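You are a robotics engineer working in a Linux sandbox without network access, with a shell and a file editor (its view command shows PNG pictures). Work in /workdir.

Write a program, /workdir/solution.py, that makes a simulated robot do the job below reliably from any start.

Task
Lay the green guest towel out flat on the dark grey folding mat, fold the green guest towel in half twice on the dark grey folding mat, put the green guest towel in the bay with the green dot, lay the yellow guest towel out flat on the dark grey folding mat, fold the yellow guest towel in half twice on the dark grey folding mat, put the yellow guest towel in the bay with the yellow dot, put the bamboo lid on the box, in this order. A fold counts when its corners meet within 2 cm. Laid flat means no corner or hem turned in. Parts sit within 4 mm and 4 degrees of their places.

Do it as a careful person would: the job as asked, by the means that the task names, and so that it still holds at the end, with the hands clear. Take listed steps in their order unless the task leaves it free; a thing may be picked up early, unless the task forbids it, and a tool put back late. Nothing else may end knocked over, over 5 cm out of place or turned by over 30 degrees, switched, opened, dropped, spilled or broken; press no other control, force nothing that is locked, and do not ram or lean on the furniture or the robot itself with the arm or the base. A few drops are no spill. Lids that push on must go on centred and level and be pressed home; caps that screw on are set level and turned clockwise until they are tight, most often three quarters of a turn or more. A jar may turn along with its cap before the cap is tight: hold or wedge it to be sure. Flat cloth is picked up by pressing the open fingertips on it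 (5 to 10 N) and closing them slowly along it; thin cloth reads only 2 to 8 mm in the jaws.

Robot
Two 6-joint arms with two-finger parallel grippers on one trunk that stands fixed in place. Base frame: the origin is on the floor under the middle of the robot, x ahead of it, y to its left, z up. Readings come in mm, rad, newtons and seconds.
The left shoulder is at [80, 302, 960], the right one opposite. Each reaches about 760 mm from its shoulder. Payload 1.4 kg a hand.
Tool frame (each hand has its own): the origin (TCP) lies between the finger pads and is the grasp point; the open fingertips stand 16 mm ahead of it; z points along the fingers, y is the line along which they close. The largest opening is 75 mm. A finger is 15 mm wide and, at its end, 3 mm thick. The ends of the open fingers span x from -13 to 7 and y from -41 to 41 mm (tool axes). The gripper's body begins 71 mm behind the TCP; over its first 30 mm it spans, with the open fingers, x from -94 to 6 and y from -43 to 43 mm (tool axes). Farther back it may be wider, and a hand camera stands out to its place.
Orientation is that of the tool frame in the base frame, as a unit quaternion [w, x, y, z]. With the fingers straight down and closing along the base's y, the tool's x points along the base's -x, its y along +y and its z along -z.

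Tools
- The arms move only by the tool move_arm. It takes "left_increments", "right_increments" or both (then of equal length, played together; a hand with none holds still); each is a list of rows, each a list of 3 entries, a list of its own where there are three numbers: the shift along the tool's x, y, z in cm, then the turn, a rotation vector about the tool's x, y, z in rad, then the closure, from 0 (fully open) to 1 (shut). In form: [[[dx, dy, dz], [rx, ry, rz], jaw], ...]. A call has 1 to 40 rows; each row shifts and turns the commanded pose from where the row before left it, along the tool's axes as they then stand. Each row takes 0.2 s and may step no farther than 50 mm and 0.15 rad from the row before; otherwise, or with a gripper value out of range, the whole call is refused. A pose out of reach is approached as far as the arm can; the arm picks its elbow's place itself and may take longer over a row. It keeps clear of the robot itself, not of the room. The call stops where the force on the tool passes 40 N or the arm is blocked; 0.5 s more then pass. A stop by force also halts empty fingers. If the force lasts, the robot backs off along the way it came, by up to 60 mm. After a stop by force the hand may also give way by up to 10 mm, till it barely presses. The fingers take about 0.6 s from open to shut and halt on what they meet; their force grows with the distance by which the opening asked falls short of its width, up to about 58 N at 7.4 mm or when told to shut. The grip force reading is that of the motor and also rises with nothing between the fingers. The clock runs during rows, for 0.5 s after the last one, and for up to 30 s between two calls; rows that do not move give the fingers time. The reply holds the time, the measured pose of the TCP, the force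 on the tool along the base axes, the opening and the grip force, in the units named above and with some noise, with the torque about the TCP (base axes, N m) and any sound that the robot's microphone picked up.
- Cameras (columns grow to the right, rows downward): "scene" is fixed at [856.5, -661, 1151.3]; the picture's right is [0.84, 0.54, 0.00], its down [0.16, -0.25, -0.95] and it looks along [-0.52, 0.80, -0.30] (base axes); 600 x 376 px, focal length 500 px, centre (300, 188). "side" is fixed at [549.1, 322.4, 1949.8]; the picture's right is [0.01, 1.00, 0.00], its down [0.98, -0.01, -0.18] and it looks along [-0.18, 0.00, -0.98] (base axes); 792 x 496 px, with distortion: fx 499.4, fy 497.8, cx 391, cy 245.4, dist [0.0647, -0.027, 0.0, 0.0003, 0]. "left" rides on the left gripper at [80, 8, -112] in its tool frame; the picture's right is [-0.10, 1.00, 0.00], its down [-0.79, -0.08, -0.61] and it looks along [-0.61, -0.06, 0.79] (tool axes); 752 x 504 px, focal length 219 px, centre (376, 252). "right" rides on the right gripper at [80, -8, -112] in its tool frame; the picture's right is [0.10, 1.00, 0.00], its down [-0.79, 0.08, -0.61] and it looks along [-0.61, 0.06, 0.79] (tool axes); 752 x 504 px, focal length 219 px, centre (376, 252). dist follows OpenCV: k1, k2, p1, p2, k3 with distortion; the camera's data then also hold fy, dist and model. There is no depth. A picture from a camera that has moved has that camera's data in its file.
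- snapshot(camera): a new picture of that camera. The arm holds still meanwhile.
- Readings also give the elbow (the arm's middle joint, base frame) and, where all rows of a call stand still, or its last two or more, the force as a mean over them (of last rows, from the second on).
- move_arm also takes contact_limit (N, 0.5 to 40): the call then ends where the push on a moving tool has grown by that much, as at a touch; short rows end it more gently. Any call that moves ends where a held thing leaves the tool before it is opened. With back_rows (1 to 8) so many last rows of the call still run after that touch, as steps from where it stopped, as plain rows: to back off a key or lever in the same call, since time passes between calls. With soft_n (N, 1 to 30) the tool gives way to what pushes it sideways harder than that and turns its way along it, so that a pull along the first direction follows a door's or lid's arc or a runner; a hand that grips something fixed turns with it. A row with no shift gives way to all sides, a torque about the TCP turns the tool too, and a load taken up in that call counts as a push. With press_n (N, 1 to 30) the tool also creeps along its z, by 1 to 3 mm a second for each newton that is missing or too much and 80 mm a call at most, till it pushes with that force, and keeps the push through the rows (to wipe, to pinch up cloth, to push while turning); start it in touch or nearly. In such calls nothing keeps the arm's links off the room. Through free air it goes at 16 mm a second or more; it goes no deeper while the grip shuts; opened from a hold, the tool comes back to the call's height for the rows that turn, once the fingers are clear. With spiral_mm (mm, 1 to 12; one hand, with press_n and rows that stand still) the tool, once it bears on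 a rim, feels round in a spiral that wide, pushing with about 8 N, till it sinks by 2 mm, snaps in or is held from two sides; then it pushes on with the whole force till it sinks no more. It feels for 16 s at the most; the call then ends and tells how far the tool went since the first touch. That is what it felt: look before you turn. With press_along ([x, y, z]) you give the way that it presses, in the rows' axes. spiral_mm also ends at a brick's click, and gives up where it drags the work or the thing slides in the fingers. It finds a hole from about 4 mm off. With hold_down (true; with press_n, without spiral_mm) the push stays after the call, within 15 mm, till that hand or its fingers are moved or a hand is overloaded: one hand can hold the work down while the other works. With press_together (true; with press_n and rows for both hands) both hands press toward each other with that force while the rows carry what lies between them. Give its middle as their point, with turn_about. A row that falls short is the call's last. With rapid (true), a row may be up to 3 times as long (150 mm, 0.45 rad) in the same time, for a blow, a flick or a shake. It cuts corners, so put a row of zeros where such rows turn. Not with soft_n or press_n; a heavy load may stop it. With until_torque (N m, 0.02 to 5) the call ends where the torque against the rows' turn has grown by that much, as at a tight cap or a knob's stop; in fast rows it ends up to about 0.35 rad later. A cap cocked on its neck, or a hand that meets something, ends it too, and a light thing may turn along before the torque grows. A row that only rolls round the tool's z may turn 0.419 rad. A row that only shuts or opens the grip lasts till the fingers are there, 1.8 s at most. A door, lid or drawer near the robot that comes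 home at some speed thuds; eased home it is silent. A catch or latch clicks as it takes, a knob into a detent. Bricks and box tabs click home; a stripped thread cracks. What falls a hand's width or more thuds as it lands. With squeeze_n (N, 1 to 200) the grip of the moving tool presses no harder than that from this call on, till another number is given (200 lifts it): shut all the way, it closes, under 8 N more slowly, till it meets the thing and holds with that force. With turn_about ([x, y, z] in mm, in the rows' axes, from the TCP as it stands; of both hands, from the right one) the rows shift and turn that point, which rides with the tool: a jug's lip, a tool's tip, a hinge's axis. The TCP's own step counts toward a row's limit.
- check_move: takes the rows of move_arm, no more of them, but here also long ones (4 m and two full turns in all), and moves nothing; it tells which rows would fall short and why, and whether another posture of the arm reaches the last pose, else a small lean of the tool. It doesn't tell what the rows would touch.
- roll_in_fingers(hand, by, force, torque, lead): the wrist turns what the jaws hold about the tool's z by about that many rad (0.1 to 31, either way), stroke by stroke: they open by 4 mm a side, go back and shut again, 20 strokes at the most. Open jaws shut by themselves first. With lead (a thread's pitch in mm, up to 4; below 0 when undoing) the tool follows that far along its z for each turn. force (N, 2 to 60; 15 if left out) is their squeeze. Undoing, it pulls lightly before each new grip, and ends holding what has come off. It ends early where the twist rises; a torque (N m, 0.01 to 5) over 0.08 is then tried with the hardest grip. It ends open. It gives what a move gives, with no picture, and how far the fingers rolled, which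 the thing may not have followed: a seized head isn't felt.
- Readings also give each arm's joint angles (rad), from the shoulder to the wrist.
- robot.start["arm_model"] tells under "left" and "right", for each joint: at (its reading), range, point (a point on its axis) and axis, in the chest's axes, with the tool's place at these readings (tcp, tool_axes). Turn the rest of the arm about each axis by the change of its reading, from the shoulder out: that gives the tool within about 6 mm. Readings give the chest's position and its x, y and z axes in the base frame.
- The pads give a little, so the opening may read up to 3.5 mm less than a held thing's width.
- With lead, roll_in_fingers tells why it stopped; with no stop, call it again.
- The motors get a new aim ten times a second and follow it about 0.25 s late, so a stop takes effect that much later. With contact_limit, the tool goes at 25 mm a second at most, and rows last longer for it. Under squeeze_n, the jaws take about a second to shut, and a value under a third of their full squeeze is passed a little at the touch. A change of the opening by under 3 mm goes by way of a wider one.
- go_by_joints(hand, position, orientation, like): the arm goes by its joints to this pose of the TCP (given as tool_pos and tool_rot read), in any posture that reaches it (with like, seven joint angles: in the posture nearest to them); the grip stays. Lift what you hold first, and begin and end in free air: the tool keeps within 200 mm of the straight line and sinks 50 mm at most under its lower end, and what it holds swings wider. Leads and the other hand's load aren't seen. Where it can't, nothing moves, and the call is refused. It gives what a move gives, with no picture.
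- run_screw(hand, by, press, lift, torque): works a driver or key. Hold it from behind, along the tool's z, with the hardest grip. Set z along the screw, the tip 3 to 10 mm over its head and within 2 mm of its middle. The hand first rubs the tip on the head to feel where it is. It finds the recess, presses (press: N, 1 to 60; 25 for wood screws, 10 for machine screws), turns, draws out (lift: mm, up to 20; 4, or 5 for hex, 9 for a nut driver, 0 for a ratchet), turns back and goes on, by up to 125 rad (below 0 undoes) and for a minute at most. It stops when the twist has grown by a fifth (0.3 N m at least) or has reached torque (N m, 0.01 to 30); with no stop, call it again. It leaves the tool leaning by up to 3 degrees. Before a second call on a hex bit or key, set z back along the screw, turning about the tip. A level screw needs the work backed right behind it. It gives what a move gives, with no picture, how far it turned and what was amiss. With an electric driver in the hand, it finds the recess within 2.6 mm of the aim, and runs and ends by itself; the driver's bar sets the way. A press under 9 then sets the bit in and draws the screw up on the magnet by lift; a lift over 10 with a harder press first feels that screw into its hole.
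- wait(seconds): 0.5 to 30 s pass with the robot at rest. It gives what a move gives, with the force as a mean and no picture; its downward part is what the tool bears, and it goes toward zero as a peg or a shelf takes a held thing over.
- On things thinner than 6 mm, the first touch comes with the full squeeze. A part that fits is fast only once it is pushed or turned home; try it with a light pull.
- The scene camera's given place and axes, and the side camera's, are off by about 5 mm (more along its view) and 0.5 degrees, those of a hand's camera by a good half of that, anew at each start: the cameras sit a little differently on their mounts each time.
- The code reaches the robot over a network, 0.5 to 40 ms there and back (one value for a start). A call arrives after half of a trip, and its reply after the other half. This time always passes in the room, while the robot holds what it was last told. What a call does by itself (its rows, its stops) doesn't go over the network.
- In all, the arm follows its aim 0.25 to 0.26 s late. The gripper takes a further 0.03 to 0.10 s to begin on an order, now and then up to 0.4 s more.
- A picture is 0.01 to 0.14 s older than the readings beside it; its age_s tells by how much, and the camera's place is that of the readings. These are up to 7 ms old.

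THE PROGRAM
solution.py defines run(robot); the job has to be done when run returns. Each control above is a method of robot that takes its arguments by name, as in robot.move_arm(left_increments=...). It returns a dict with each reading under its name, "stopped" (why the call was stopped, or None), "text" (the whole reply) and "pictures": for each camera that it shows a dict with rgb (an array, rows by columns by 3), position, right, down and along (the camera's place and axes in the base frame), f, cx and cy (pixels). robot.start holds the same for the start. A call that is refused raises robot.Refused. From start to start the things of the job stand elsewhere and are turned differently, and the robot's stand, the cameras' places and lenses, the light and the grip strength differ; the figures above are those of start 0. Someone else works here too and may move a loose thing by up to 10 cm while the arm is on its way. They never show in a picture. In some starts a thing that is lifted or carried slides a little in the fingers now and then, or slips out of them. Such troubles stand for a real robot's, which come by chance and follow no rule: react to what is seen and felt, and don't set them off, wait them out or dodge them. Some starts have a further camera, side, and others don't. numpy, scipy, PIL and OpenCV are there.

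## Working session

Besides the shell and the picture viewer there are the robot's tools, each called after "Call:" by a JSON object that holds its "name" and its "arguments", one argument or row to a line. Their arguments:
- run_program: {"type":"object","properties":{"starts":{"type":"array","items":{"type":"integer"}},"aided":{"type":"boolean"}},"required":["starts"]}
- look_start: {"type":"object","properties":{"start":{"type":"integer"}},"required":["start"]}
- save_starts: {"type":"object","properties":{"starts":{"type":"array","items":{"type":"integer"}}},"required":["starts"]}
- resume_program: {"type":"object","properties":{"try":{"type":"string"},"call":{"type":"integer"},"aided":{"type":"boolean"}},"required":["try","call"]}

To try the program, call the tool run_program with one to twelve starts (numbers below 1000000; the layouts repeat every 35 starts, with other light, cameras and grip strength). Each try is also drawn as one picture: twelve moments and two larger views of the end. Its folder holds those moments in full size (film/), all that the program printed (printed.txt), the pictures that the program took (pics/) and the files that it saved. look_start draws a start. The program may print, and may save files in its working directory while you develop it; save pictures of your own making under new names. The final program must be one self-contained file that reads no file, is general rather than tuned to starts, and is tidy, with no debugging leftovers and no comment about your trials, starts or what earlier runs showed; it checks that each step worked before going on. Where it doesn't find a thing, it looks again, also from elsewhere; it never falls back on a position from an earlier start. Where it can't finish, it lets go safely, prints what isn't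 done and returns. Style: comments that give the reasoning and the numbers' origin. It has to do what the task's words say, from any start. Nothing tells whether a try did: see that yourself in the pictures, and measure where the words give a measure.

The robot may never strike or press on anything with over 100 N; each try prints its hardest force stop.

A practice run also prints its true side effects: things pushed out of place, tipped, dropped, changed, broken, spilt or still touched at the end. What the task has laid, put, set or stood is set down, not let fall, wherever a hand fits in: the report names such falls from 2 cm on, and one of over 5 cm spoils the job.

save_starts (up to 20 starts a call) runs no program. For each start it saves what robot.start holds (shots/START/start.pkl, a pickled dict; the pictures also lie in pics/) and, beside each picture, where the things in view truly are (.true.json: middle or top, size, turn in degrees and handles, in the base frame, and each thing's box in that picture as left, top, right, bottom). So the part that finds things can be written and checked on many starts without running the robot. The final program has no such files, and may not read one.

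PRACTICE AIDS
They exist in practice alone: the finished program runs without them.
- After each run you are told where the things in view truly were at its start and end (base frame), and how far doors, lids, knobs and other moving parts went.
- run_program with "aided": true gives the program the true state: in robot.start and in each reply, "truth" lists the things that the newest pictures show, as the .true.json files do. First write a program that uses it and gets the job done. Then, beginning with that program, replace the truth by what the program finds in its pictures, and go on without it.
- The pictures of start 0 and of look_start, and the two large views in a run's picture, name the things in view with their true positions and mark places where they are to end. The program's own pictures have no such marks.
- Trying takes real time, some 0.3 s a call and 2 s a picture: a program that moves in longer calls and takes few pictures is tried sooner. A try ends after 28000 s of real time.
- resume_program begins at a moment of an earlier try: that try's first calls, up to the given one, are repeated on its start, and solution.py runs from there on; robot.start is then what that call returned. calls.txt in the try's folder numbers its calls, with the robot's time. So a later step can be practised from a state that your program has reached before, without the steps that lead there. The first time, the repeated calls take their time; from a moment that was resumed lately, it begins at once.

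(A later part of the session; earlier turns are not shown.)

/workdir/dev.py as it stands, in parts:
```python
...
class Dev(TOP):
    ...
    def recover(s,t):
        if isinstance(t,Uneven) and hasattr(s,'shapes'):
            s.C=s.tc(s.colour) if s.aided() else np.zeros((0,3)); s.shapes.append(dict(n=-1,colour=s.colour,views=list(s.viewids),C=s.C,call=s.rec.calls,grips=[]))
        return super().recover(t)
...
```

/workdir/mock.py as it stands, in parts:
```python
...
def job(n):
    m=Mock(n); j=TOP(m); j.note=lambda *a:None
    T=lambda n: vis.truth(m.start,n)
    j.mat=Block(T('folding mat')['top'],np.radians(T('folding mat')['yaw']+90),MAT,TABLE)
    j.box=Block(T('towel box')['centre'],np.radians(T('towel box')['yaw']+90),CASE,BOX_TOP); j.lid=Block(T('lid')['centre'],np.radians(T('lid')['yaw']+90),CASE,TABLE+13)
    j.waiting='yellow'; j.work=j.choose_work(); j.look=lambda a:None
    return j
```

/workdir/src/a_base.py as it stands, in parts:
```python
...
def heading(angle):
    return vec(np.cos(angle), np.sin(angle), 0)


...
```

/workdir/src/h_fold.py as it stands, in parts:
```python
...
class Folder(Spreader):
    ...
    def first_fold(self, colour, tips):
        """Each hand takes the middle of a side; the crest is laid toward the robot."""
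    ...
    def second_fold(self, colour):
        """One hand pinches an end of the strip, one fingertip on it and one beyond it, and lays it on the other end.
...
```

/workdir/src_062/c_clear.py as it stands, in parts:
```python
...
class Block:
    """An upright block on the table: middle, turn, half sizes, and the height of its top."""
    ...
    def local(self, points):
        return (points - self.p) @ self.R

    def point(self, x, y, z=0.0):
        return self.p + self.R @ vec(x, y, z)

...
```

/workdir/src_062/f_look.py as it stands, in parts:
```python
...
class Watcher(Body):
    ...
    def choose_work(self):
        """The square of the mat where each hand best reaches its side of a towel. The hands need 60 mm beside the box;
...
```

```bash
cd /workdir && cat > t12.py <<'EOF'
from mock import *
import sys
from multiprocessing import Pool
def one(n):
  j=job(n); out=[]
  if j.box.local(j.mat.point(-100,0))[0]>0: j.box=Block(j.box.p,j.box.yaw+np.pi,CASE,BOX_TOP)
  for col in COLOURS:
    j.waiting='yellow' if col=='green' else None; j.work=j.choose_work(); r='%s w%s'%(col[0],j.mat.local(j.work.p)[:2].round().astype(int).tolist())
    N,E=heading(j.work.yaw),heading(j.work.yaw+np.pi/2)
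    try: j.first_fold(col,np.array([j.work.point(127*x,127*y) for x,y in((1,1),(-1,1),(-1,-1),(1,-1))]))
    except Trouble as t: r+=' F1:'+str(t)
    strip=Block(j.places.get(col,j.work.p),j.work.yaw,(64,127),TABLE)
    ends={s:np.array([strip.point(50,127*s,12),strip.point(70,127*s,12)]) for s in(1,-1)}
    j.find_strip=lambda c:(strip,ends); j.tolerance=17; notes=[]; j.note=lambda *a:notes.append(a)
    try: j.second_fold(col)
    except Uneven as t:
        j.recover(t); r+=' peel'+''.join(str(len(a[2])) for a in notes if a[0]=='choice')
    except Trouble as t: r+=' '+str(t)
    j.tolerance=25; stack=Block(strip.p+37*E,strip.yaw,(65,65),TABLE); j.find_stack=lambda c,y,w:(stack,w); notes.clear()
    j.open_corners=lambda c,corner,*a:np.array([corner,corner+30*N])
    try: j.second_fold(col)
    except Uneven as t:
        j.recover(t); r+=' '+[a[1].name for a in notes if a[0]=='end'][0]+' peel'+''.join(str(len(a[2])) for a in notes if a[0]=='choice')+str(sum(a[0]=='caught' for a in notes))
    except Trouble as t: r+=' '+str(t)
    out.append(r.ljust(48))
  return ' '.join([str(n).ljust(3),str(j.mat.p[:2].astype(int)),*out])
with Pool(8) as P: print('\n'.join(P.map(one,map(int,sys.argv[1:]))))
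EOF
time python t12.py $(seq 0 34); cat solution.py
```

```text
0   [431 368] g w[40, -15] F1:the hands do not reach the towel's sides peel21 the end of the strip is not wholly in the fingers y w[-40, -105] F1:the hands do not reach the towel's sides peel2 the end of the strip is not wholly in the fingers
1   [465 -95] g w[-40, 85] peel2 the end of the strip is not wholly in the fingers y w[-40, 85] peel2 the end of the strip is not wholly in the fingers
2   [415   5] g w[10, 85] peel2 the end of the strip is not wholly in the fingers y w[10, -5] peel2 the end of the strip is not wholly in the fingers
3   [465 -95] g w[-40, 85] peel2 the end of the strip is not wholly in the fingers y w[-40, 85] peel2 the end of the strip is not wholly in the fingers
4   [465 -95] g w[-40, 85] peel2 the end of the strip is not wholly in the fingers y w[-40, 85] peel2 the end of the strip is not wholly in the fingers
5   [415 -45] g w[10, 85] peel2 the end of the strip is not wholly in the fingers y w[10, 45] peel2 the end of the strip is not wholly in the fingers
6   [415 -95] g w[10, 85] peel2 the end of the strip is not wholly in the fingers y w[10, 85] peel2 the end of the strip is not wholly in the fingers
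7   [465   5] g w[-40, 85] peel2 the end of the strip is not wholly in the fingers y w[-40, -5] peel2 the end of the strip is not wholly in the fingers
8   [415 -45] g w[10, 85] peel2 the end of the strip is not wholly in the fingers y w[10, 45] peel2 the end of the strip is not wholly in the fingers
9   [ 415 -145] g w[10, 85] peel2 the end of the strip is not wholly in the fingers y w[10, 85] peel2 the end of the strip is not wholly in the fingers
10  [365 -95] g w[40, 85] peel2 the end of the strip is not wholly in the fingers y w[40, 85] peel2 the end of the strip is not wholly in the fingers
11  [ 365 -145] g w[40, 85] peel2 the end of the strip is not wholly in the fingers y w[40, 85] peel2 the end of the strip is not wholly in the fingers
12  [465 -45] g w[-40, 85] peel2 the end of the strip is not wholly in the fingers y w[-40, 45] peel2 the end of the strip is not wholly in the fingers
13  [465   5] g w[-40, 85] peel2 the end of the strip is not wholly in the fingers y w[-40, -5] peel2 the end of the strip is not wholly in the fingers
14  [365   5] g w[40, 85] peel2 the end of the strip is not wholly in the fingers y w[40, -5] peel2 the end of the strip is not wholly in the fingers
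15  [365 -45] g w[40, 85] peel2 the end of the strip is not wholly in the fingers y w[40, 45] peel2 the end of the strip is not wholly in the fingers
16  [ 465 -145] g w[-40, 85] peel2 the end of the strip is not wholly in the fingers y w[-40, 85] peel2 the end of the strip is not wholly in the fingers
17  [415 -45] g w[10, 85] peel2 the end of the strip is not wholly in the fingers y w[10, 45] peel2 the end of the strip is not wholly in the fingers
18  [465 -95] g w[-40, 85] peel2 the end of the strip is not wholly in the fingers y w[-40, 85] peel2 the end of the strip is not wholly in the fingers
19  [465 -45] g w[-40, 85] peel2 the end of the strip is not wholly in the fingers y w[-40, 45] peel2 the end of the strip is not wholly in the fingers
20  [515 -95] g w[-40, 85] peel2 the end of the strip is not wholly in the fingers y w[-40, 85] peel2 the end of the strip is not wholly in the fingers
21  [ 465 -145] g w[-40, 85] peel2 the end of the strip is not wholly in the fingers y w[-40, 85] peel2 the end of the strip is not wholly in the fingers
22  [ 415 -145] g w[10, 85] peel2 the end of the strip is not wholly in the fingers y w[10, 85] peel2 the end of the strip is not wholly in the fingers
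23  [465   5] g w[-40, 85] peel2 the end of the strip is not wholly in the fingers y w[-40, -5] peel2 the end of the strip is not wholly in the fingers
24  [ 465 -145] g w[-40, 85] peel2 the end of the strip is not wholly in the fingers y w[-40, 85] peel2 the end of the strip is not wholly in the fingers
25  [465   5] g w[-40, 85] peel2 the end of the strip is not wholly in the fingers y w[-40, -5] peel2 the end of the strip is not wholly in the fingers
26  [ 415 -145] g w[10, 85] peel2 the end of the strip is not wholly in the fingers y w[10, 85] peel2 the end of the strip is not wholly in the fingers
27  [ 415 -145] g w[10, 85] peel2 the end of the strip is not wholly in the fingers y w[10, 85] peel2 the end of the strip is not wholly in the fingers
28  [465 -95] g w[-40, 85] peel2 the end of the strip is not wholly in the fingers y w[-40, 85] peel2 the end of the strip is not wholly in the fingers
29  [ 465 -145] g w[-40, 85] peel2 the end of the strip is not wholly in the fingers y w[-40, 85] peel2 the end of the strip is not wholly in the fingers
30  [ 415 -145] g w[10, 85] peel2 the end of the strip is not wholly in the fingers y w[10, 85] peel2 the end of the strip is not wholly in the fingers
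31  [365 -45] g w[40, 85] peel2 the end of the strip is not wholly in the fingers y w[40, 45] peel2 the end of the strip is not wholly in the fingers
32  [ 415 -145] g w[10, 85] peel2 the end of the strip is not wholly in the fingers y w[10, 85] peel2 the end of the strip is not wholly in the fingers
33  [465 -95] g w[-40, 85] peel2 the end of the strip is not wholly in the fingers y w[-40, 85] peel2 the end of the strip is not wholly in the fingers
34  [465 -45] g w[-40, 85] peel2 the end of the strip is not wholly in the fingers y w[-40, 45] peel2 the end of the strip is not wholly in the fingers
import sys; sys.path.insert(0,'/workdir')
from dev import *
def run(robot): Dev(robot).job(3300)
real	1m2.933s
user	1m58.278s
sys	0m0.215s
```

```bash
cd /workdir && sed -i 's/j=job(n); out=\[\]/j=job(n); out=[]; j.robot.hold=8/' t12.py && python t12.py 1 2 9 14 20 25 11 7 && sed -i 's/job(3300)/job(1800)/' solution.py && rm -f STOP && cat watch.sh && (nohup bash watch.sh 063 >/dev/null 2>&1 &)
```

```text
1   [465 -95] g w[-40, 85] peel2 left peel12                   y w[-40, 85] peel2 left peel12                  
2   [415   5] g w[10, 85] peel2 left peel12                    y w[10, -5] peel2 left peel12                   
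9   [ 415 -145] g w[10, 85] peel2 left peel12                    y w[10, 85] peel2 left peel12                   
14  [365   5] g w[40, 85] peel2 left peel12                    y w[40, -5] peel2 left peel12                   
20  [515 -95] g w[-40, 85] peel2 left peel12                   y w[-40, 85] peel2 left peel12                  
25  [465   5] g w[-40, 85] peel2 left peel12                   y w[-40, -5] peel2 left peel12                  
11  [ 365 -145] g w[40, 85] peel2 left peel12                    y w[40, 85] peel2 left peel12                   
7   [465   5] g w[-40, 85] peel2 left peel12                   y w[-40, -5] peel2 left peel12                  
#!/bin/bash
# stop the batch once three tries have crashed
for i in $(seq 1 700); do sleep 10; n=$(grep -l CRASH /workdir/runs/$1*/log.txt 2>/dev/null | wc -l); if [ $n -ge 3 ]; then touch /workdir/STOP; exit; fi; done
```

Call:
{"name": "run_program", "arguments": {
  "starts": [71,72,79,80,81,85,86,75,3,14,20,25],
  "aided": true
}}

```text
start 71: the program ran to its end; ended at 527 s after 431 calls; force stops 2, the hardest at 40 N; side effects: none; picture: runs/063_start71/film.png
truly, at the start (base frame, mm): green guest towel middle [550.0, 56.0, 757.0], its own corners [[548.0, 107.0, 743.0], [473.0, 65.0, 743.0], [545.0, -64.0, 747.0], [672.0, 128.0, 773.0]], 43% lying open; dark grey folding mat top [465.0, -95.0, 740.0], turned -90.0 degrees; bay with the green dot top [385.0, 265.0, 746.0], turned -90.0 degrees; yellow guest towel middle [478.0, -231.0, 755.0], its own corners [[526.0, -221.0, 743.0], [435.0, -289.0, 743.0], [467.0, -175.0, 748.0], [574.0, -119.0, 743.0]], 43% lying open; bay with the yellow dot top [555.0, 265.0, 746.0], turned -90.0 degrees; bamboo lid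 middle [443.0, -422.0, 758.0], turned -89.0 degrees; bamboo towel box middle [470.0, 265.0, 767.0], turned -90.0 degrees
truly, at the end (base frame, mm): green guest towel middle [442.0, -11.0, 744.0], its own corners [[565.0, -138.0, 746.0], [313.0, -135.0, 743.0], [311.0, 110.0, 749.0], [507.0, 66.0, 743.0]], 93% lying open; dark grey folding mat top [465.0, -95.0, 740.0], turned -90.0 degrees; bay with the green dot top [385.0, 265.0, 746.0], turned -90.0 degrees; yellow guest towel middle [342.0, -305.0, 758.0], its own corners [[419.0, -311.0, 763.0], [455.0, -271.0, 747.0], [420.0, -313.0, 770.0], [360.0, -306.0, 766.0]], 34% lying open; bay with the yellow dot top [555.0, 265.0, 746.0], turned -90.0 degrees; bamboo lid middle [443.0, -422.0, 758.0], turned -89.0 degrees; bamboo towel box middle [470.0, 265.0, 767.0], turned -90.0 degrees

start 72: the program ran to its end; ended at 653 s after 537 calls; force stops 0; side effects: none; picture: runs/063_start72/film.png
truly, at the start (base frame, mm): green guest towel middle [463.0, 152.0, 756.0], its own corners [[463.0, 207.0, 743.0], [392.0, 158.0, 743.0], [470.0, 22.0, 747.0], [580.0, 229.0, 777.0]], 44% lying open; dark grey folding mat top [415.0, 5.0, 740.0], turned -90.0 degrees; bay with the green dot top [335.0, 365.0, 746.0], turned -90.0 degrees; yellow guest towel middle [385.0, -138.0, 754.0], its own corners [[426.0, -129.0, 743.0], [338.0, -201.0, 743.0], [366.0, -108.0, 772.0], [508.0, -44.0, 743.0]], 49% lying open; bay with the yellow dot top [505.0, 365.0, 746.0], turned -90.0 degrees; bamboo lid middle [404.0, -323.0, 758.0], turned -85.0 degrees; bamboo towel box middle [420.0, 365.0, 767.0], turned -90.0 degrees
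truly, at the end (base frame, mm): green guest towel middle [463.0, 115.0, 753.0], its own corners [[528.0, 166.0, 765.0], [527.0, 178.0, 745.0], [517.0, 183.0, 752.0], [523.0, 175.0, 759.0]], 27% lying open; dark grey folding mat top [415.0, 5.0, 740.0], turned -90.0 degrees; bay with the green dot top [335.0, 365.0, 746.0], turned -90.0 degrees; yellow guest towel middle [387.0, -208.0, 759.0], its own corners [[399.0, -153.0, 744.0], [519.0, -190.0, 749.0], [380.0, -141.0, 743.0], [238.0, -178.0, 743.0]], 37% lying open; bay with the yellow dot top [505.0, 365.0, 746.0], turned -90.0 degrees; bamboo lid middle [404.0, -323.0, 758.0], turned -85.0 degrees; bamboo towel box middle [420.0, 365.0, 767.0], turned -90.0 degrees; blue t-shirt middle [727.0, -228.0, 780.0], its own corners (two of the hem, then the upper outer ends) [[738.0, -225.0, 789.0], [694.0, -366.0, 781.0], [739.0, -257.0, 840.0], [586.0, -131.0, 743.0]], the middle of its top edge [631.0, -216.0, 764.0], 15% lying open

start 79: the program ran to its end; ended at 493 s after 363 calls; force stops 0; side effects: none; picture: runs/063_start79/film.png
truly, at the start (base frame, mm): green guest towel middle [454.0, 20.0, 757.0], its own corners [[458.0, 72.0, 743.0], [380.0, 33.0, 743.0], [445.0, -99.0, 748.0], [581.0, 86.0, 773.0]], 43% lying open; dark grey folding mat top [415.0, -145.0, 740.0], turned -90.0 degrees; bay with the green dot top [335.0, 215.0, 746.0], turned -90.0 degrees; yellow guest towel middle [390.0, -273.0, 754.0], its own corners [[437.0, -267.0, 743.0], [345.0, -332.0, 743.0], [371.0, -238.0, 766.0], [513.0, -179.0, 743.0]], 49% lying open; bay with the yellow dot top [505.0, 215.0, 746.0], turned -90.0 degrees; bamboo lid middle [412.0, -467.0, 758.0], turned -92.0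 degrees; bamboo towel box middle [420.0, 215.0, 767.0], turned -90.0 degrees
truly, at the end (base frame, mm): green guest towel middle [338.0, -72.0, 754.0], its own corners [[404.0, -176.0, 758.0], [329.0, -125.0, 743.0], [378.0, 74.0, 743.0], [407.0, -17.0, 745.0]], 34% lying open; dark grey folding mat top [415.0, -145.0, 740.0], turned -90.0 degrees; bay with the green dot top [335.0, 215.0, 746.0], turned -90.0 degrees; yellow guest towel middle [374.0, -346.0, 756.0], its own corners [[439.0, -319.0, 751.0], [516.0, -312.0, 747.0], [444.0, -302.0, 763.0], [270.0, -280.0, 748.0]], 45% lying open; bay with the yellow dot top [505.0, 215.0, 746.0], turned -90.0 degrees; bamboo lid middle [412.0, -467.0, 758.0], turned -92.0 degrees; bamboo towel box middle [420.0, 215.0, 767.0], turned -90.0 degrees

start 80: the program ran to its end; ended at 586 s after 439 calls; force stops 0; side effects: towel green is still touched; picture: runs/063_start80/film.png
truly, at the start (base frame, mm): green guest towel middle [397.0, 45.0, 761.0], its own corners [[403.0, 90.0, 743.0], [323.0, 56.0, 743.0], [367.0, -20.0, 744.0], [523.0, 99.0, 771.0]], 35% lying open; dark grey folding mat top [365.0, -95.0, 740.0], turned -90.0 degrees; bay with the green dot top [285.0, 265.0, 746.0], turned -90.0 degrees; yellow guest towel middle [362.0, -239.0, 755.0], its own corners [[408.0, -231.0, 743.0], [314.0, -288.0, 744.0], [353.0, -200.0, 776.0], [484.0, -152.0, 743.0]], 47% lying open; bay with the yellow dot top [455.0, 265.0, 746.0], turned -90.0 degrees; bamboo lid middle [351.0, -421.0, 758.0], turned -81.0 degrees; bamboo towel box middle [370.0, 265.0, 767.0], turned -90.0 degrees
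truly, at the end (base frame, mm): green guest towel middle [464.0, -40.0, 748.0], its own corners [[389.0, -193.0, 746.0], [352.0, 64.0, 743.0], [516.0, 113.0, 755.0], [456.0, -98.0, 743.0]], 65% lying open; dark grey folding mat top [365.0, -95.0, 740.0], turned -90.0 degrees; bay with the green dot top [285.0, 265.0, 746.0], turned -90.0 degrees; yellow guest towel middle [321.0, -304.0, 762.0], its own corners [[249.0, -293.0, 770.0], [435.0, -317.0, 765.0], [363.0, -278.0, 743.0], [337.0, -269.0, 757.0]], 28% lying open; bay with the yellow dot top [455.0, 265.0, 746.0], turned -90.0 degrees; bamboo lid middle [351.0, -421.0, 758.0], turned -81.0 degrees; bamboo towel box middle [370.0, 265.0, 767.0], turned -90.0 degrees; blue t-shirt middle [677.0, -328.0, 780.0], its own corners (two of the hem, then the upper outer ends) [[688.0, -325.0, 789.0], [644.0, -467.0, 781.0], [687.0, -356.0, 841.0], [535.0, -231.0, 743.0]], the middle of its top edge [581.0, -316.0, 768.0], 15% lying open; tea packet middle [510.0, -340.0, 428.0], turned -90.0 degrees; pen box middle [410.0, -340.0, 428.0], turned -90.0 degrees; memory stick case middle [610.0, -340.0, 428.0], turned -90.0 degrees

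start 81: the program ran to its end; ended at 573 s after 456 calls; force stops 2, the hardest at 42 N; side effects: none; picture: runs/063_start81/film.png
truly, at the start (base frame, mm): green guest towel middle [378.0, 5.0, 757.0], its own corners [[380.0, 58.0, 743.0], [303.0, 19.0, 743.0], [376.0, -122.0, 747.0], [505.0, 75.0, 771.0]], 44% lying open; dark grey folding mat top [365.0, -145.0, 740.0], turned -90.0 degrees; bay with the green dot top [285.0, 215.0, 746.0], turned -90.0 degrees; yellow guest towel middle [383.0, -280.0, 755.0], its own corners [[421.0, -269.0, 743.0], [344.0, -345.0, 743.0], [360.0, -255.0, 774.0], [494.0, -174.0, 743.0]], 47% lying open; bay with the yellow dot top [455.0, 215.0, 746.0], turned -90.0 degrees; bamboo lid middle [365.0, -499.0, 758.0], turned -94.0 degrees; bamboo towel box middle [370.0, 215.0, 767.0], turned -90.0 degrees
truly, at the end (base frame, mm): green guest towel middle [409.0, -48.0, 743.0], its own corners [[285.0, 81.0, 747.0], [276.0, -169.0, 743.0], [530.0, -182.0, 743.0], [537.0, 76.0, 748.0]], 97% lying open; dark grey folding mat top [365.0, -145.0, 740.0], turned -90.0 degrees; bay with the green dot top [285.0, 216.0, 746.0], turned -90.0 degrees; yellow guest towel middle [352.0, -343.0, 753.0], its own corners [[421.0, -304.0, 765.0], [467.0, -315.0, 753.0], [407.0, -265.0, 743.0], [205.0, -333.0, 767.0]], 40% lying open; bay with the yellow dot top [455.0, 216.0, 746.0], turned -90.0 degrees; bamboo lid middle [365.0, -499.0, 758.0], turned -94.0 degrees; bamboo towel box middle [370.0, 216.0, 767.0], turned -90.0 degrees; blue t-shirt middle [676.0, -378.0, 780.0], its own corners (two of the hem, then the upper outer ends) [[687.0, -375.0, 789.0], [645.0, -521.0, 778.0], [686.0, -409.0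, 838.0], [535.0, -281.0, 742.0]], the middle of its top edge [583.0, -365.0, 761.0], 15% lying open; red t-shirt middle [380.0, 478.0, 770.0], its own corners (two of the hem, then the upper outer ends) [[332.0, 643.0, 750.0], [397.0, 558.0, 810.0], [508.0, 521.0, 751.0], [281.0, 571.0, 782.0]], the middle of its top edge [443.0, 328.0, 752.0], 19% lying open

start 85: the program ran to its end; ended at 524 s after 362 calls; force stops 0; side effects: towel green is still touched; picture: runs/063_start85/film.png
truly, at the start (base frame, mm): green guest towel middle [417.0, 90.0, 757.0], its own corners [[418.0, 142.0, 743.0], [342.0, 99.0, 743.0], [415.0, -33.0, 748.0], [541.0, 163.0, 771.0]], 44% lying open; dark grey folding mat top [365.0, -45.0, 740.0], turned -90.0 degrees; bay with the green dot top [285.0, 315.0, 746.0], turned -90.0 degrees; yellow guest towel middle [327.0, -171.0, 755.0], its own corners [[372.0, -160.0, 743.0], [284.0, -226.0, 743.0], [316.0, -111.0, 749.0], [436.0, -76.0, 743.0]], 44% lying open; bay with the yellow dot top [455.0, 315.0, 746.0], turned -90.0 degrees; bamboo lid middle [379.0, -382.0, 758.0], turned -89.0 degrees; bamboo towel box middle [370.0, 315.0, 767.0], turned -90.0 degrees; blue t-shirt middle [677.0, -278.0, 780.0], its own corners (two of the hem, then the upper outer ends) [[688.0, -275.0, 789.0], [644.0, -416.0, 781.0], [689.0, -306.0, 840.0], [536.0, -181.0, 743.0]], the middle of its top edge [581.0, -266.0, 768.0], 15% lying open
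truly, at the end (base frame, mm): green guest towel middle [453.0, 84.0, 754.0], its own corners [[514.0, 170.0, 745.0], [512.0, 101.0, 743.0], [375.0, -12.0, 743.0], [536.0, -26.0, 746.0]], 43% lying open; dark grey folding mat top [365.0, -45.0, 740.0], turned -90.0 degrees; bay with the green dot top [285.0, 315.0, 746.0], turned -90.0 degrees; yellow guest towel middle [350.0, -243.0, 757.0], its own corners [[375.0, -223.0, 748.0], [476.0, -262.0, 746.0], [404.0, -200.0, 744.0], [243.0, -147.0, 762.0]], 32% lying open; bay with the yellow dot top [455.0, 315.0, 746.0], turned -90.0 degrees; bamboo lid middle [379.0, -382.0, 758.0], turned -89.0 degrees; bamboo towel box middle [370.0, 315.0, 767.0], turned -90.0 degrees; blue t-shirt middle [676.0, -278.0, 780.0], its own corners (two of the hem, then the upper outer ends) [[688.0, -275.0, 789.0], [644.0, -417.0, 781.0], [688.0, -307.0, 840.0], [536.0, -181.0, 742.0]], the middle of its top edge [580.0, -266.0, 763.0], 15% lying open

start 86: the program ran to its end; ended at 574 s after 426 calls; force stops 3, the hardest at 40 N; side effects: towel green is still touched; picture: runs/063_start86/film.png
truly, at the start (base frame, mm): green guest towel middle [482.0, -7.0, 758.0], its own corners [[488.0, 44.0, 743.0], [410.0, 9.0, 743.0], [466.0, -117.0, 743.0], [609.0, 56.0, 769.0]], 41% lying open; dark grey folding mat top [465.0, -145.0, 740.0], turned -90.0 degrees; bay with the green dot top [385.0, 215.0, 746.0], turned -90.0 degrees; yellow guest towel middle [455.0, -296.0, 755.0], its own corners [[509.0, -290.0, 743.0], [410.0, -348.0, 743.0], [443.0, -226.0, 749.0], [566.0, -202.0, 743.0]], 43% lying open; bay with the yellow dot top [555.0, 215.0, 746.0], turned -90.0 degrees; bamboo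 lid middle [454.0, -482.0, 758.0], turned -93.0 degrees; bamboo towel box middle [470.0, 215.0, 767.0], turned -90.0 degrees
truly, at the end (base frame, mm): green guest towel middle [359.0, -104.0, 756.0], its own corners [[433.0, -33.0, 746.0], [420.0, -46.0, 743.0], [356.0, -206.0, 744.0], [399.0, -127.0, 753.0]], 34% lying open; dark grey folding mat top [465.0, -145.0, 740.0], turned -90.0 degrees; bay with the green dot top [385.0, 215.0, 746.0], turned -90.0 degrees; yellow guest towel middle [338.0, -309.0, 755.0], its own corners [[389.0, -388.0, 755.0], [468.0, -295.0, 743.0], [400.0, -374.0, 762.0], [323.0, -328.0, 788.0]], 37% lying open; bay with the yellow dot top [555.0, 215.0, 746.0], turned -90.0 degrees; bamboo lid middle [454.0, -482.0, 758.0], turned -93.0 degrees; red t-shirt middle [480.0, 478.0, 770.0], its own corners (two of the hem, then the upper outer ends) [[432.0, 643.0, 750.0], [497.0, 558.0, 810.0], [608.0, 521.0, 751.0], [381.0, 571.0, 782.0]], the middle of its top edge [543.0, 328.0, 752.0], 19% lying open; bamboo towel box middle [470.0, 215.0, 767.0], turned -90.0 degrees

start 75: the program ran to its end; ended at 607 s after 465 calls; force stops 0; side effects: towel green is still touched; picture: runs/063_start75/film.png
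truly, at the start (base frame, mm): green guest towel middle [414.0, 118.0, 758.0], its own corners [[424.0, 165.0, 743.0], [341.0, 141.0, 743.0], [383.0, 7.0, 743.0], [542.0, 162.0, 776.0]], 41% lying open; dark grey folding mat top [415.0, -45.0, 740.0], turned -90.0 degrees; bay with the green dot top [335.0, 315.0, 746.0], turned -90.0 degrees; yellow guest towel middle [397.0, -193.0, 754.0], its own corners [[445.0, -187.0, 743.0], [353.0, -251.0, 744.0], [390.0, -141.0, 748.0], [508.0, -83.0, 743.0]], 47% lying open; bay with the yellow dot top [505.0, 315.0, 746.0], turned -90.0 degrees; bamboo lid middle [421.0, -426.0, 758.0], turned -91.0 degrees; bamboo towel box middle [420.0, 315.0, 767.0], turned -90.0 degrees
truly, at the end (base frame, mm): green guest towel middle [493.0, 57.0, 756.0], its own corners [[537.0, 63.0, 812.0], [512.0, -82.0, 767.0], [445.0, 60.0, 743.0], [563.0, 101.0, 743.0]], 38% lying open; dark grey folding mat top [415.0, -45.0, 740.0], turned -90.0 degrees; bay with the green dot top [335.0, 315.0, 746.0], turned -90.0 degrees; yellow guest towel middle [348.0, -242.0, 753.0], its own corners [[420.0, -242.0, 748.0], [481.0, -228.0, 747.0], [426.0, -234.0, 751.0], [333.0, -212.0, 781.0]], 39% lying open; bay with the yellow dot top [505.0, 315.0, 746.0], turned -90.0 degrees; bamboo lid middle [421.0, -426.0, 758.0], turned -91.0 degrees; bamboo towel box middle [420.0, 315.0, 767.0], turned -90.0 degrees; blue t-shirt middle [727.0, -278.0, 780.0], its own corners (two of the hem, then the upper outer ends) [[738.0, -275.0, 789.0], [694.0, -416.0, 781.0], [739.0, -307.0, 840.0], [586.0, -181.0, 743.0]], the middle of its top edge [631.0, -266.0, 768.0], 15% lying open; red t-shirt middle [430.0, 578.0, 770.0], its own corners (two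 of the hem, then the upper outer ends) [[383.0, 743.0, 750.0], [447.0, 658.0, 810.0], [558.0, 621.0, 751.0], [331.0, 671.0, 782.0]], the middle of its top edge [493.0, 428.0, 752.0], 19% lying open

start 3: the program ran to its end; ended at 609 s after 455 calls; force stops 2, the hardest at 40 N; side effects: none; picture: runs/063_start3/film.png
truly, at the start (base frame, mm): green guest towel middle [510.0, 51.0, 758.0], its own corners [[507.0, 103.0, 743.0], [435.0, 56.0, 743.0], [516.0, -71.0, 748.0], [623.0, 131.0, 774.0]], 42% lying open; dark grey folding mat top [465.0, -95.0, 740.0], turned -90.0 degrees; bay with the green dot top [385.0, 265.0, 746.0], turned -90.0 degrees; yellow guest towel middle [393.0, -231.0, 753.0], its own corners [[449.0, -231.0, 743.0], [353.0, -294.0, 743.0], [272.0, -146.0, 743.0], [517.0, -138.0, 743.0]], 56% lying open; bay with the yellow dot top [555.0, 265.0, 746.0], turned -90.0 degrees; bamboo lid middle [474.0, -419.0, 758.0], turned -95.0 degrees; bamboo towel box middle [470.0, 265.0, 767.0], turned -90.0 degrees
truly, at the end (base frame, mm): green guest towel middle [383.0, 263.0, 759.0], its own corners [[447.0, 318.0, 749.0], [440.0, 324.0, 758.0], [443.0, 326.0, 766.0], [440.0, 314.0, 769.0]], 26% lying open; dark grey folding mat top [465.0, -95.0, 740.0], turned -90.0 degrees; bay with the green dot top [385.0, 265.0, 746.0], turned -90.0 degrees; yellow guest towel middle [459.0, -282.0, 751.0], its own corners [[646.0, -293.0, 748.0], [414.0, -281.0, 747.0], [286.0, -301.0, 754.0], [425.0, -278.0, 746.0]], 55% lying open; bay with the yellow dot top [555.0, 265.0, 746.0], turned -90.0 degrees; bamboo lid middle [474.0, -419.0, 758.0], turned -95.0 degrees; bamboo towel box middle [470.0, 265.0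, 767.0], turned -90.0 degrees; red t-shirt middle [480.0, 528.0, 770.0], its own corners (two of the hem, then the upper outer ends) [[432.0, 693.0, 750.0], [497.0, 608.0, 810.0], [608.0, 571.0, 751.0], [381.0, 621.0, 782.0]], the middle of its top edge [543.0, 378.0, 752.0], 19% lying open

start 14: the program ran to its end; ended at 560 s after 403 calls; force stops 3, the hardest at 40 N; side effects: towel green is still touched; picture: runs/063_start14/film.png
truly, at the start (base frame, mm): green guest towel middle [398.0, 163.0, 765.0], its own corners [[408.0, 197.0, 743.0], [329.0, 164.0, 743.0], [354.0, 193.0, 812.0], [530.0, 219.0, 755.0]], 26% lying open; dark grey folding mat top [365.0, 5.0, 740.0], turned -90.0 degrees; bay with the green dot top [285.0, 365.0, 746.0], turned -90.0 degrees; yellow guest towel middle [389.0, -128.0, 754.0], its own corners [[432.0, -122.0, 743.0], [346.0, -195.0, 743.0], [370.0, -96.0, 770.0], [506.0, -25.0, 743.0]], 49% lying open; bay with the yellow dot top [455.0, 365.0, 746.0], turned -90.0 degrees; bamboo lid middle [370.0, -383.0, 758.0], turned -91.0 degrees; bamboo towel box middle [370.0, 365.0, 767.0], turned -90.0 degrees
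truly, at the end (base frame, mm): green guest towel middle [442.0, 61.0, 747.0], its own corners [[499.0, -71.0, 743.0], [504.0, 188.0, 747.0], [495.0, 190.0, 752.0], [493.0, -67.0, 752.0]], 50% lying open; dark grey folding mat top [365.0, 5.0, 740.0], turned -90.0 degrees; bay with the green dot top [285.0, 365.0, 746.0], turned -90.0 degrees; yellow guest towel middle [361.0, -176.0, 753.0], its own corners [[449.0, -128.0, 752.0], [480.0, -167.0, 745.0], [444.0, -144.0, 748.0], [322.0, -191.0, 788.0]], 36% lying open; bamboo lid middle [370.0, -383.0, 758.0], turned -91.0 degrees; bamboo towel box middle [370.0, 365.0, 767.0], turned -90.0 degrees; blue t-shirt middle [676.0, -228.0, 780.0], its own corners (two of the hem, then the upper outer ends) [[687.0, -225.0, 789.0], [645.0, -370.0, 778.0], [684.0, -259.0, 838.0], [535.0, -131.0, 742.0]], the middle of its top edge [578.0, -216.0, 760.0], 15% lying open

start 20: the program ran to its end; ended at 563 s after 429 calls; force stops 2, the hardest at 40 N; side effects: towel green is still touched; picture: runs/063_start20/film.png
truly, at the start (base frame, mm): green guest towel middle [592.0, 63.0, 757.0], its own corners [[600.0, 114.0, 743.0], [522.0, 81.0, 743.0], [576.0, -58.0, 747.0], [717.0, 123.0, 774.0]], 42% lying open; dark grey folding mat top [515.0, -95.0, 740.0], turned -90.0 degrees; bay with the green dot top [435.0, 265.0, 746.0], turned -90.0 degrees; yellow guest towel middle [465.0, -205.0, 754.0], its own corners [[512.0, -196.0, 743.0], [419.0, -261.0, 743.0], [453.0, -145.0, 748.0], [572.0, -91.0, 743.0]], 48% lying open; bay with the yellow dot top [605.0, 265.0, 746.0], turned -90.0 degrees; bamboo lid middle [506.0, -472.0, 758.0], turned -93.0 degrees; bamboo towel box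 middle [520.0, 265.0, 767.0], turned -90.0 degrees
truly, at the end (base frame, mm): green guest towel middle [513.0, -13.0, 753.0], its own corners [[593.0, 3.0, 758.0], [352.0, 21.0, 755.0], [580.0, 8.0, 768.0], [514.0, -50.0, 743.0]], 39% lying open; dark grey folding mat top [515.0, -95.0, 740.0], turned -90.0 degrees; bay with the green dot top [435.0, 265.0, 746.0], turned -90.0 degrees; yellow guest towel middle [401.0, -288.0, 752.0], its own corners [[478.0, -300.0, 751.0], [542.0, -320.0, 747.0], [480.0, -282.0, 755.0], [375.0, -318.0, 768.0]], 43% lying open; bay with the yellow dot top [605.0, 265.0, 746.0], turned -90.0 degrees; bamboo lid middle [506.0, -472.0, 758.0], turned -93.0 degrees; bamboo towel box middle [520.0, 265.0, 767.0], turned -90.0 degrees; blue t-shirt middle [827.0, -328.0, 780.0], its own corners (two of the hem, then the upper outer ends) [[838.0, -325.0, 789.0], [794.0, -466.0, 781.0], [839.0, -357.0, 840.0], [685.0, -231.0, 743.0]], the middle of its top edge [731.0, -316.0, 768.0], 15% lying open

start 25: the program ran to its end; ended at 601 s after 453 calls; force stops 2, the hardest at 40 N; side effects: towel green is still touched; picture: runs/063_start25/film.png
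truly, at the start (base frame, mm): green guest towel middle [486.0, 154.0, 757.0], its own corners [[485.0, 206.0, 743.0], [412.0, 163.0, 743.0], [482.0, 32.0, 748.0], [606.0, 230.0, 777.0]], 43% lying open; dark grey folding mat top [465.0, 5.0, 740.0], turned -90.0 degrees; bay with the green dot top [385.0, 365.0, 746.0], turned -90.0 degrees; yellow guest towel middle [423.0, -137.0, 755.0], its own corners [[471.0, -122.0, 743.0], [380.0, -189.0, 742.0], [397.0, -70.0, 748.0], [509.0, -10.0, 743.0]], 46% lying open; bay with the yellow dot top [555.0, 365.0, 746.0], turned -90.0 degrees; bamboo lid middle [471.0, -343.0, 758.0], turned -85.0 degrees; bamboo towel box middle [470.0, 365.0, 767.0], turned -90.0 degrees
truly, at the end (base frame, mm): green guest towel middle [433.0, 85.0, 745.0], its own corners [[311.0, -47.0, 745.0], [307.0, 212.0, 743.0], [565.0, 212.0, 743.0], [493.0, -33.0, 742.0]], 93% lying open; dark grey folding mat top [465.0, 5.0, 740.0], turned -90.0 degrees; bay with the green dot top [385.0, 365.0, 746.0], turned -90.0 degrees; yellow guest towel middle [348.0, -179.0, 752.0], its own corners [[414.0, -226.0, 756.0], [489.0, -208.0, 743.0], [419.0, -185.0, 755.0], [353.0, -165.0, 770.0]], 42% lying open; bay with the yellow dot top [555.0, 365.0, 746.0], turned -90.0 degrees; bamboo lid middle [471.0, -343.0, 758.0], turned -85.0 degrees; bamboo towel box middle [470.0, 365.0, 767.0], turned -90.0 degrees; blue t-shirt middle [777.0, -228.0, 780.0], its own corners (two of the hem, then the upper outer ends) [[788.0, -225.0, 789.0], [744.0, -366.0, 781.0], [789.0, -257.0, 840.0], [636.0, -131.0, 743.0]], the middle of its top edge [681.0, -216.0, 768.0], 15% lying open; red t-shirt middle [480.0, 628.0, 770.0], its own corners (two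 of the hem, then the upper outer ends) [[433.0, 793.0, 750.0], [497.0, 708.0, 810.0], [608.0, 671.0, 751.0], [381.0, 721.0, 782.0]], the middle of its top edge [543.0, 478.0, 752.0], 19% lying open
```

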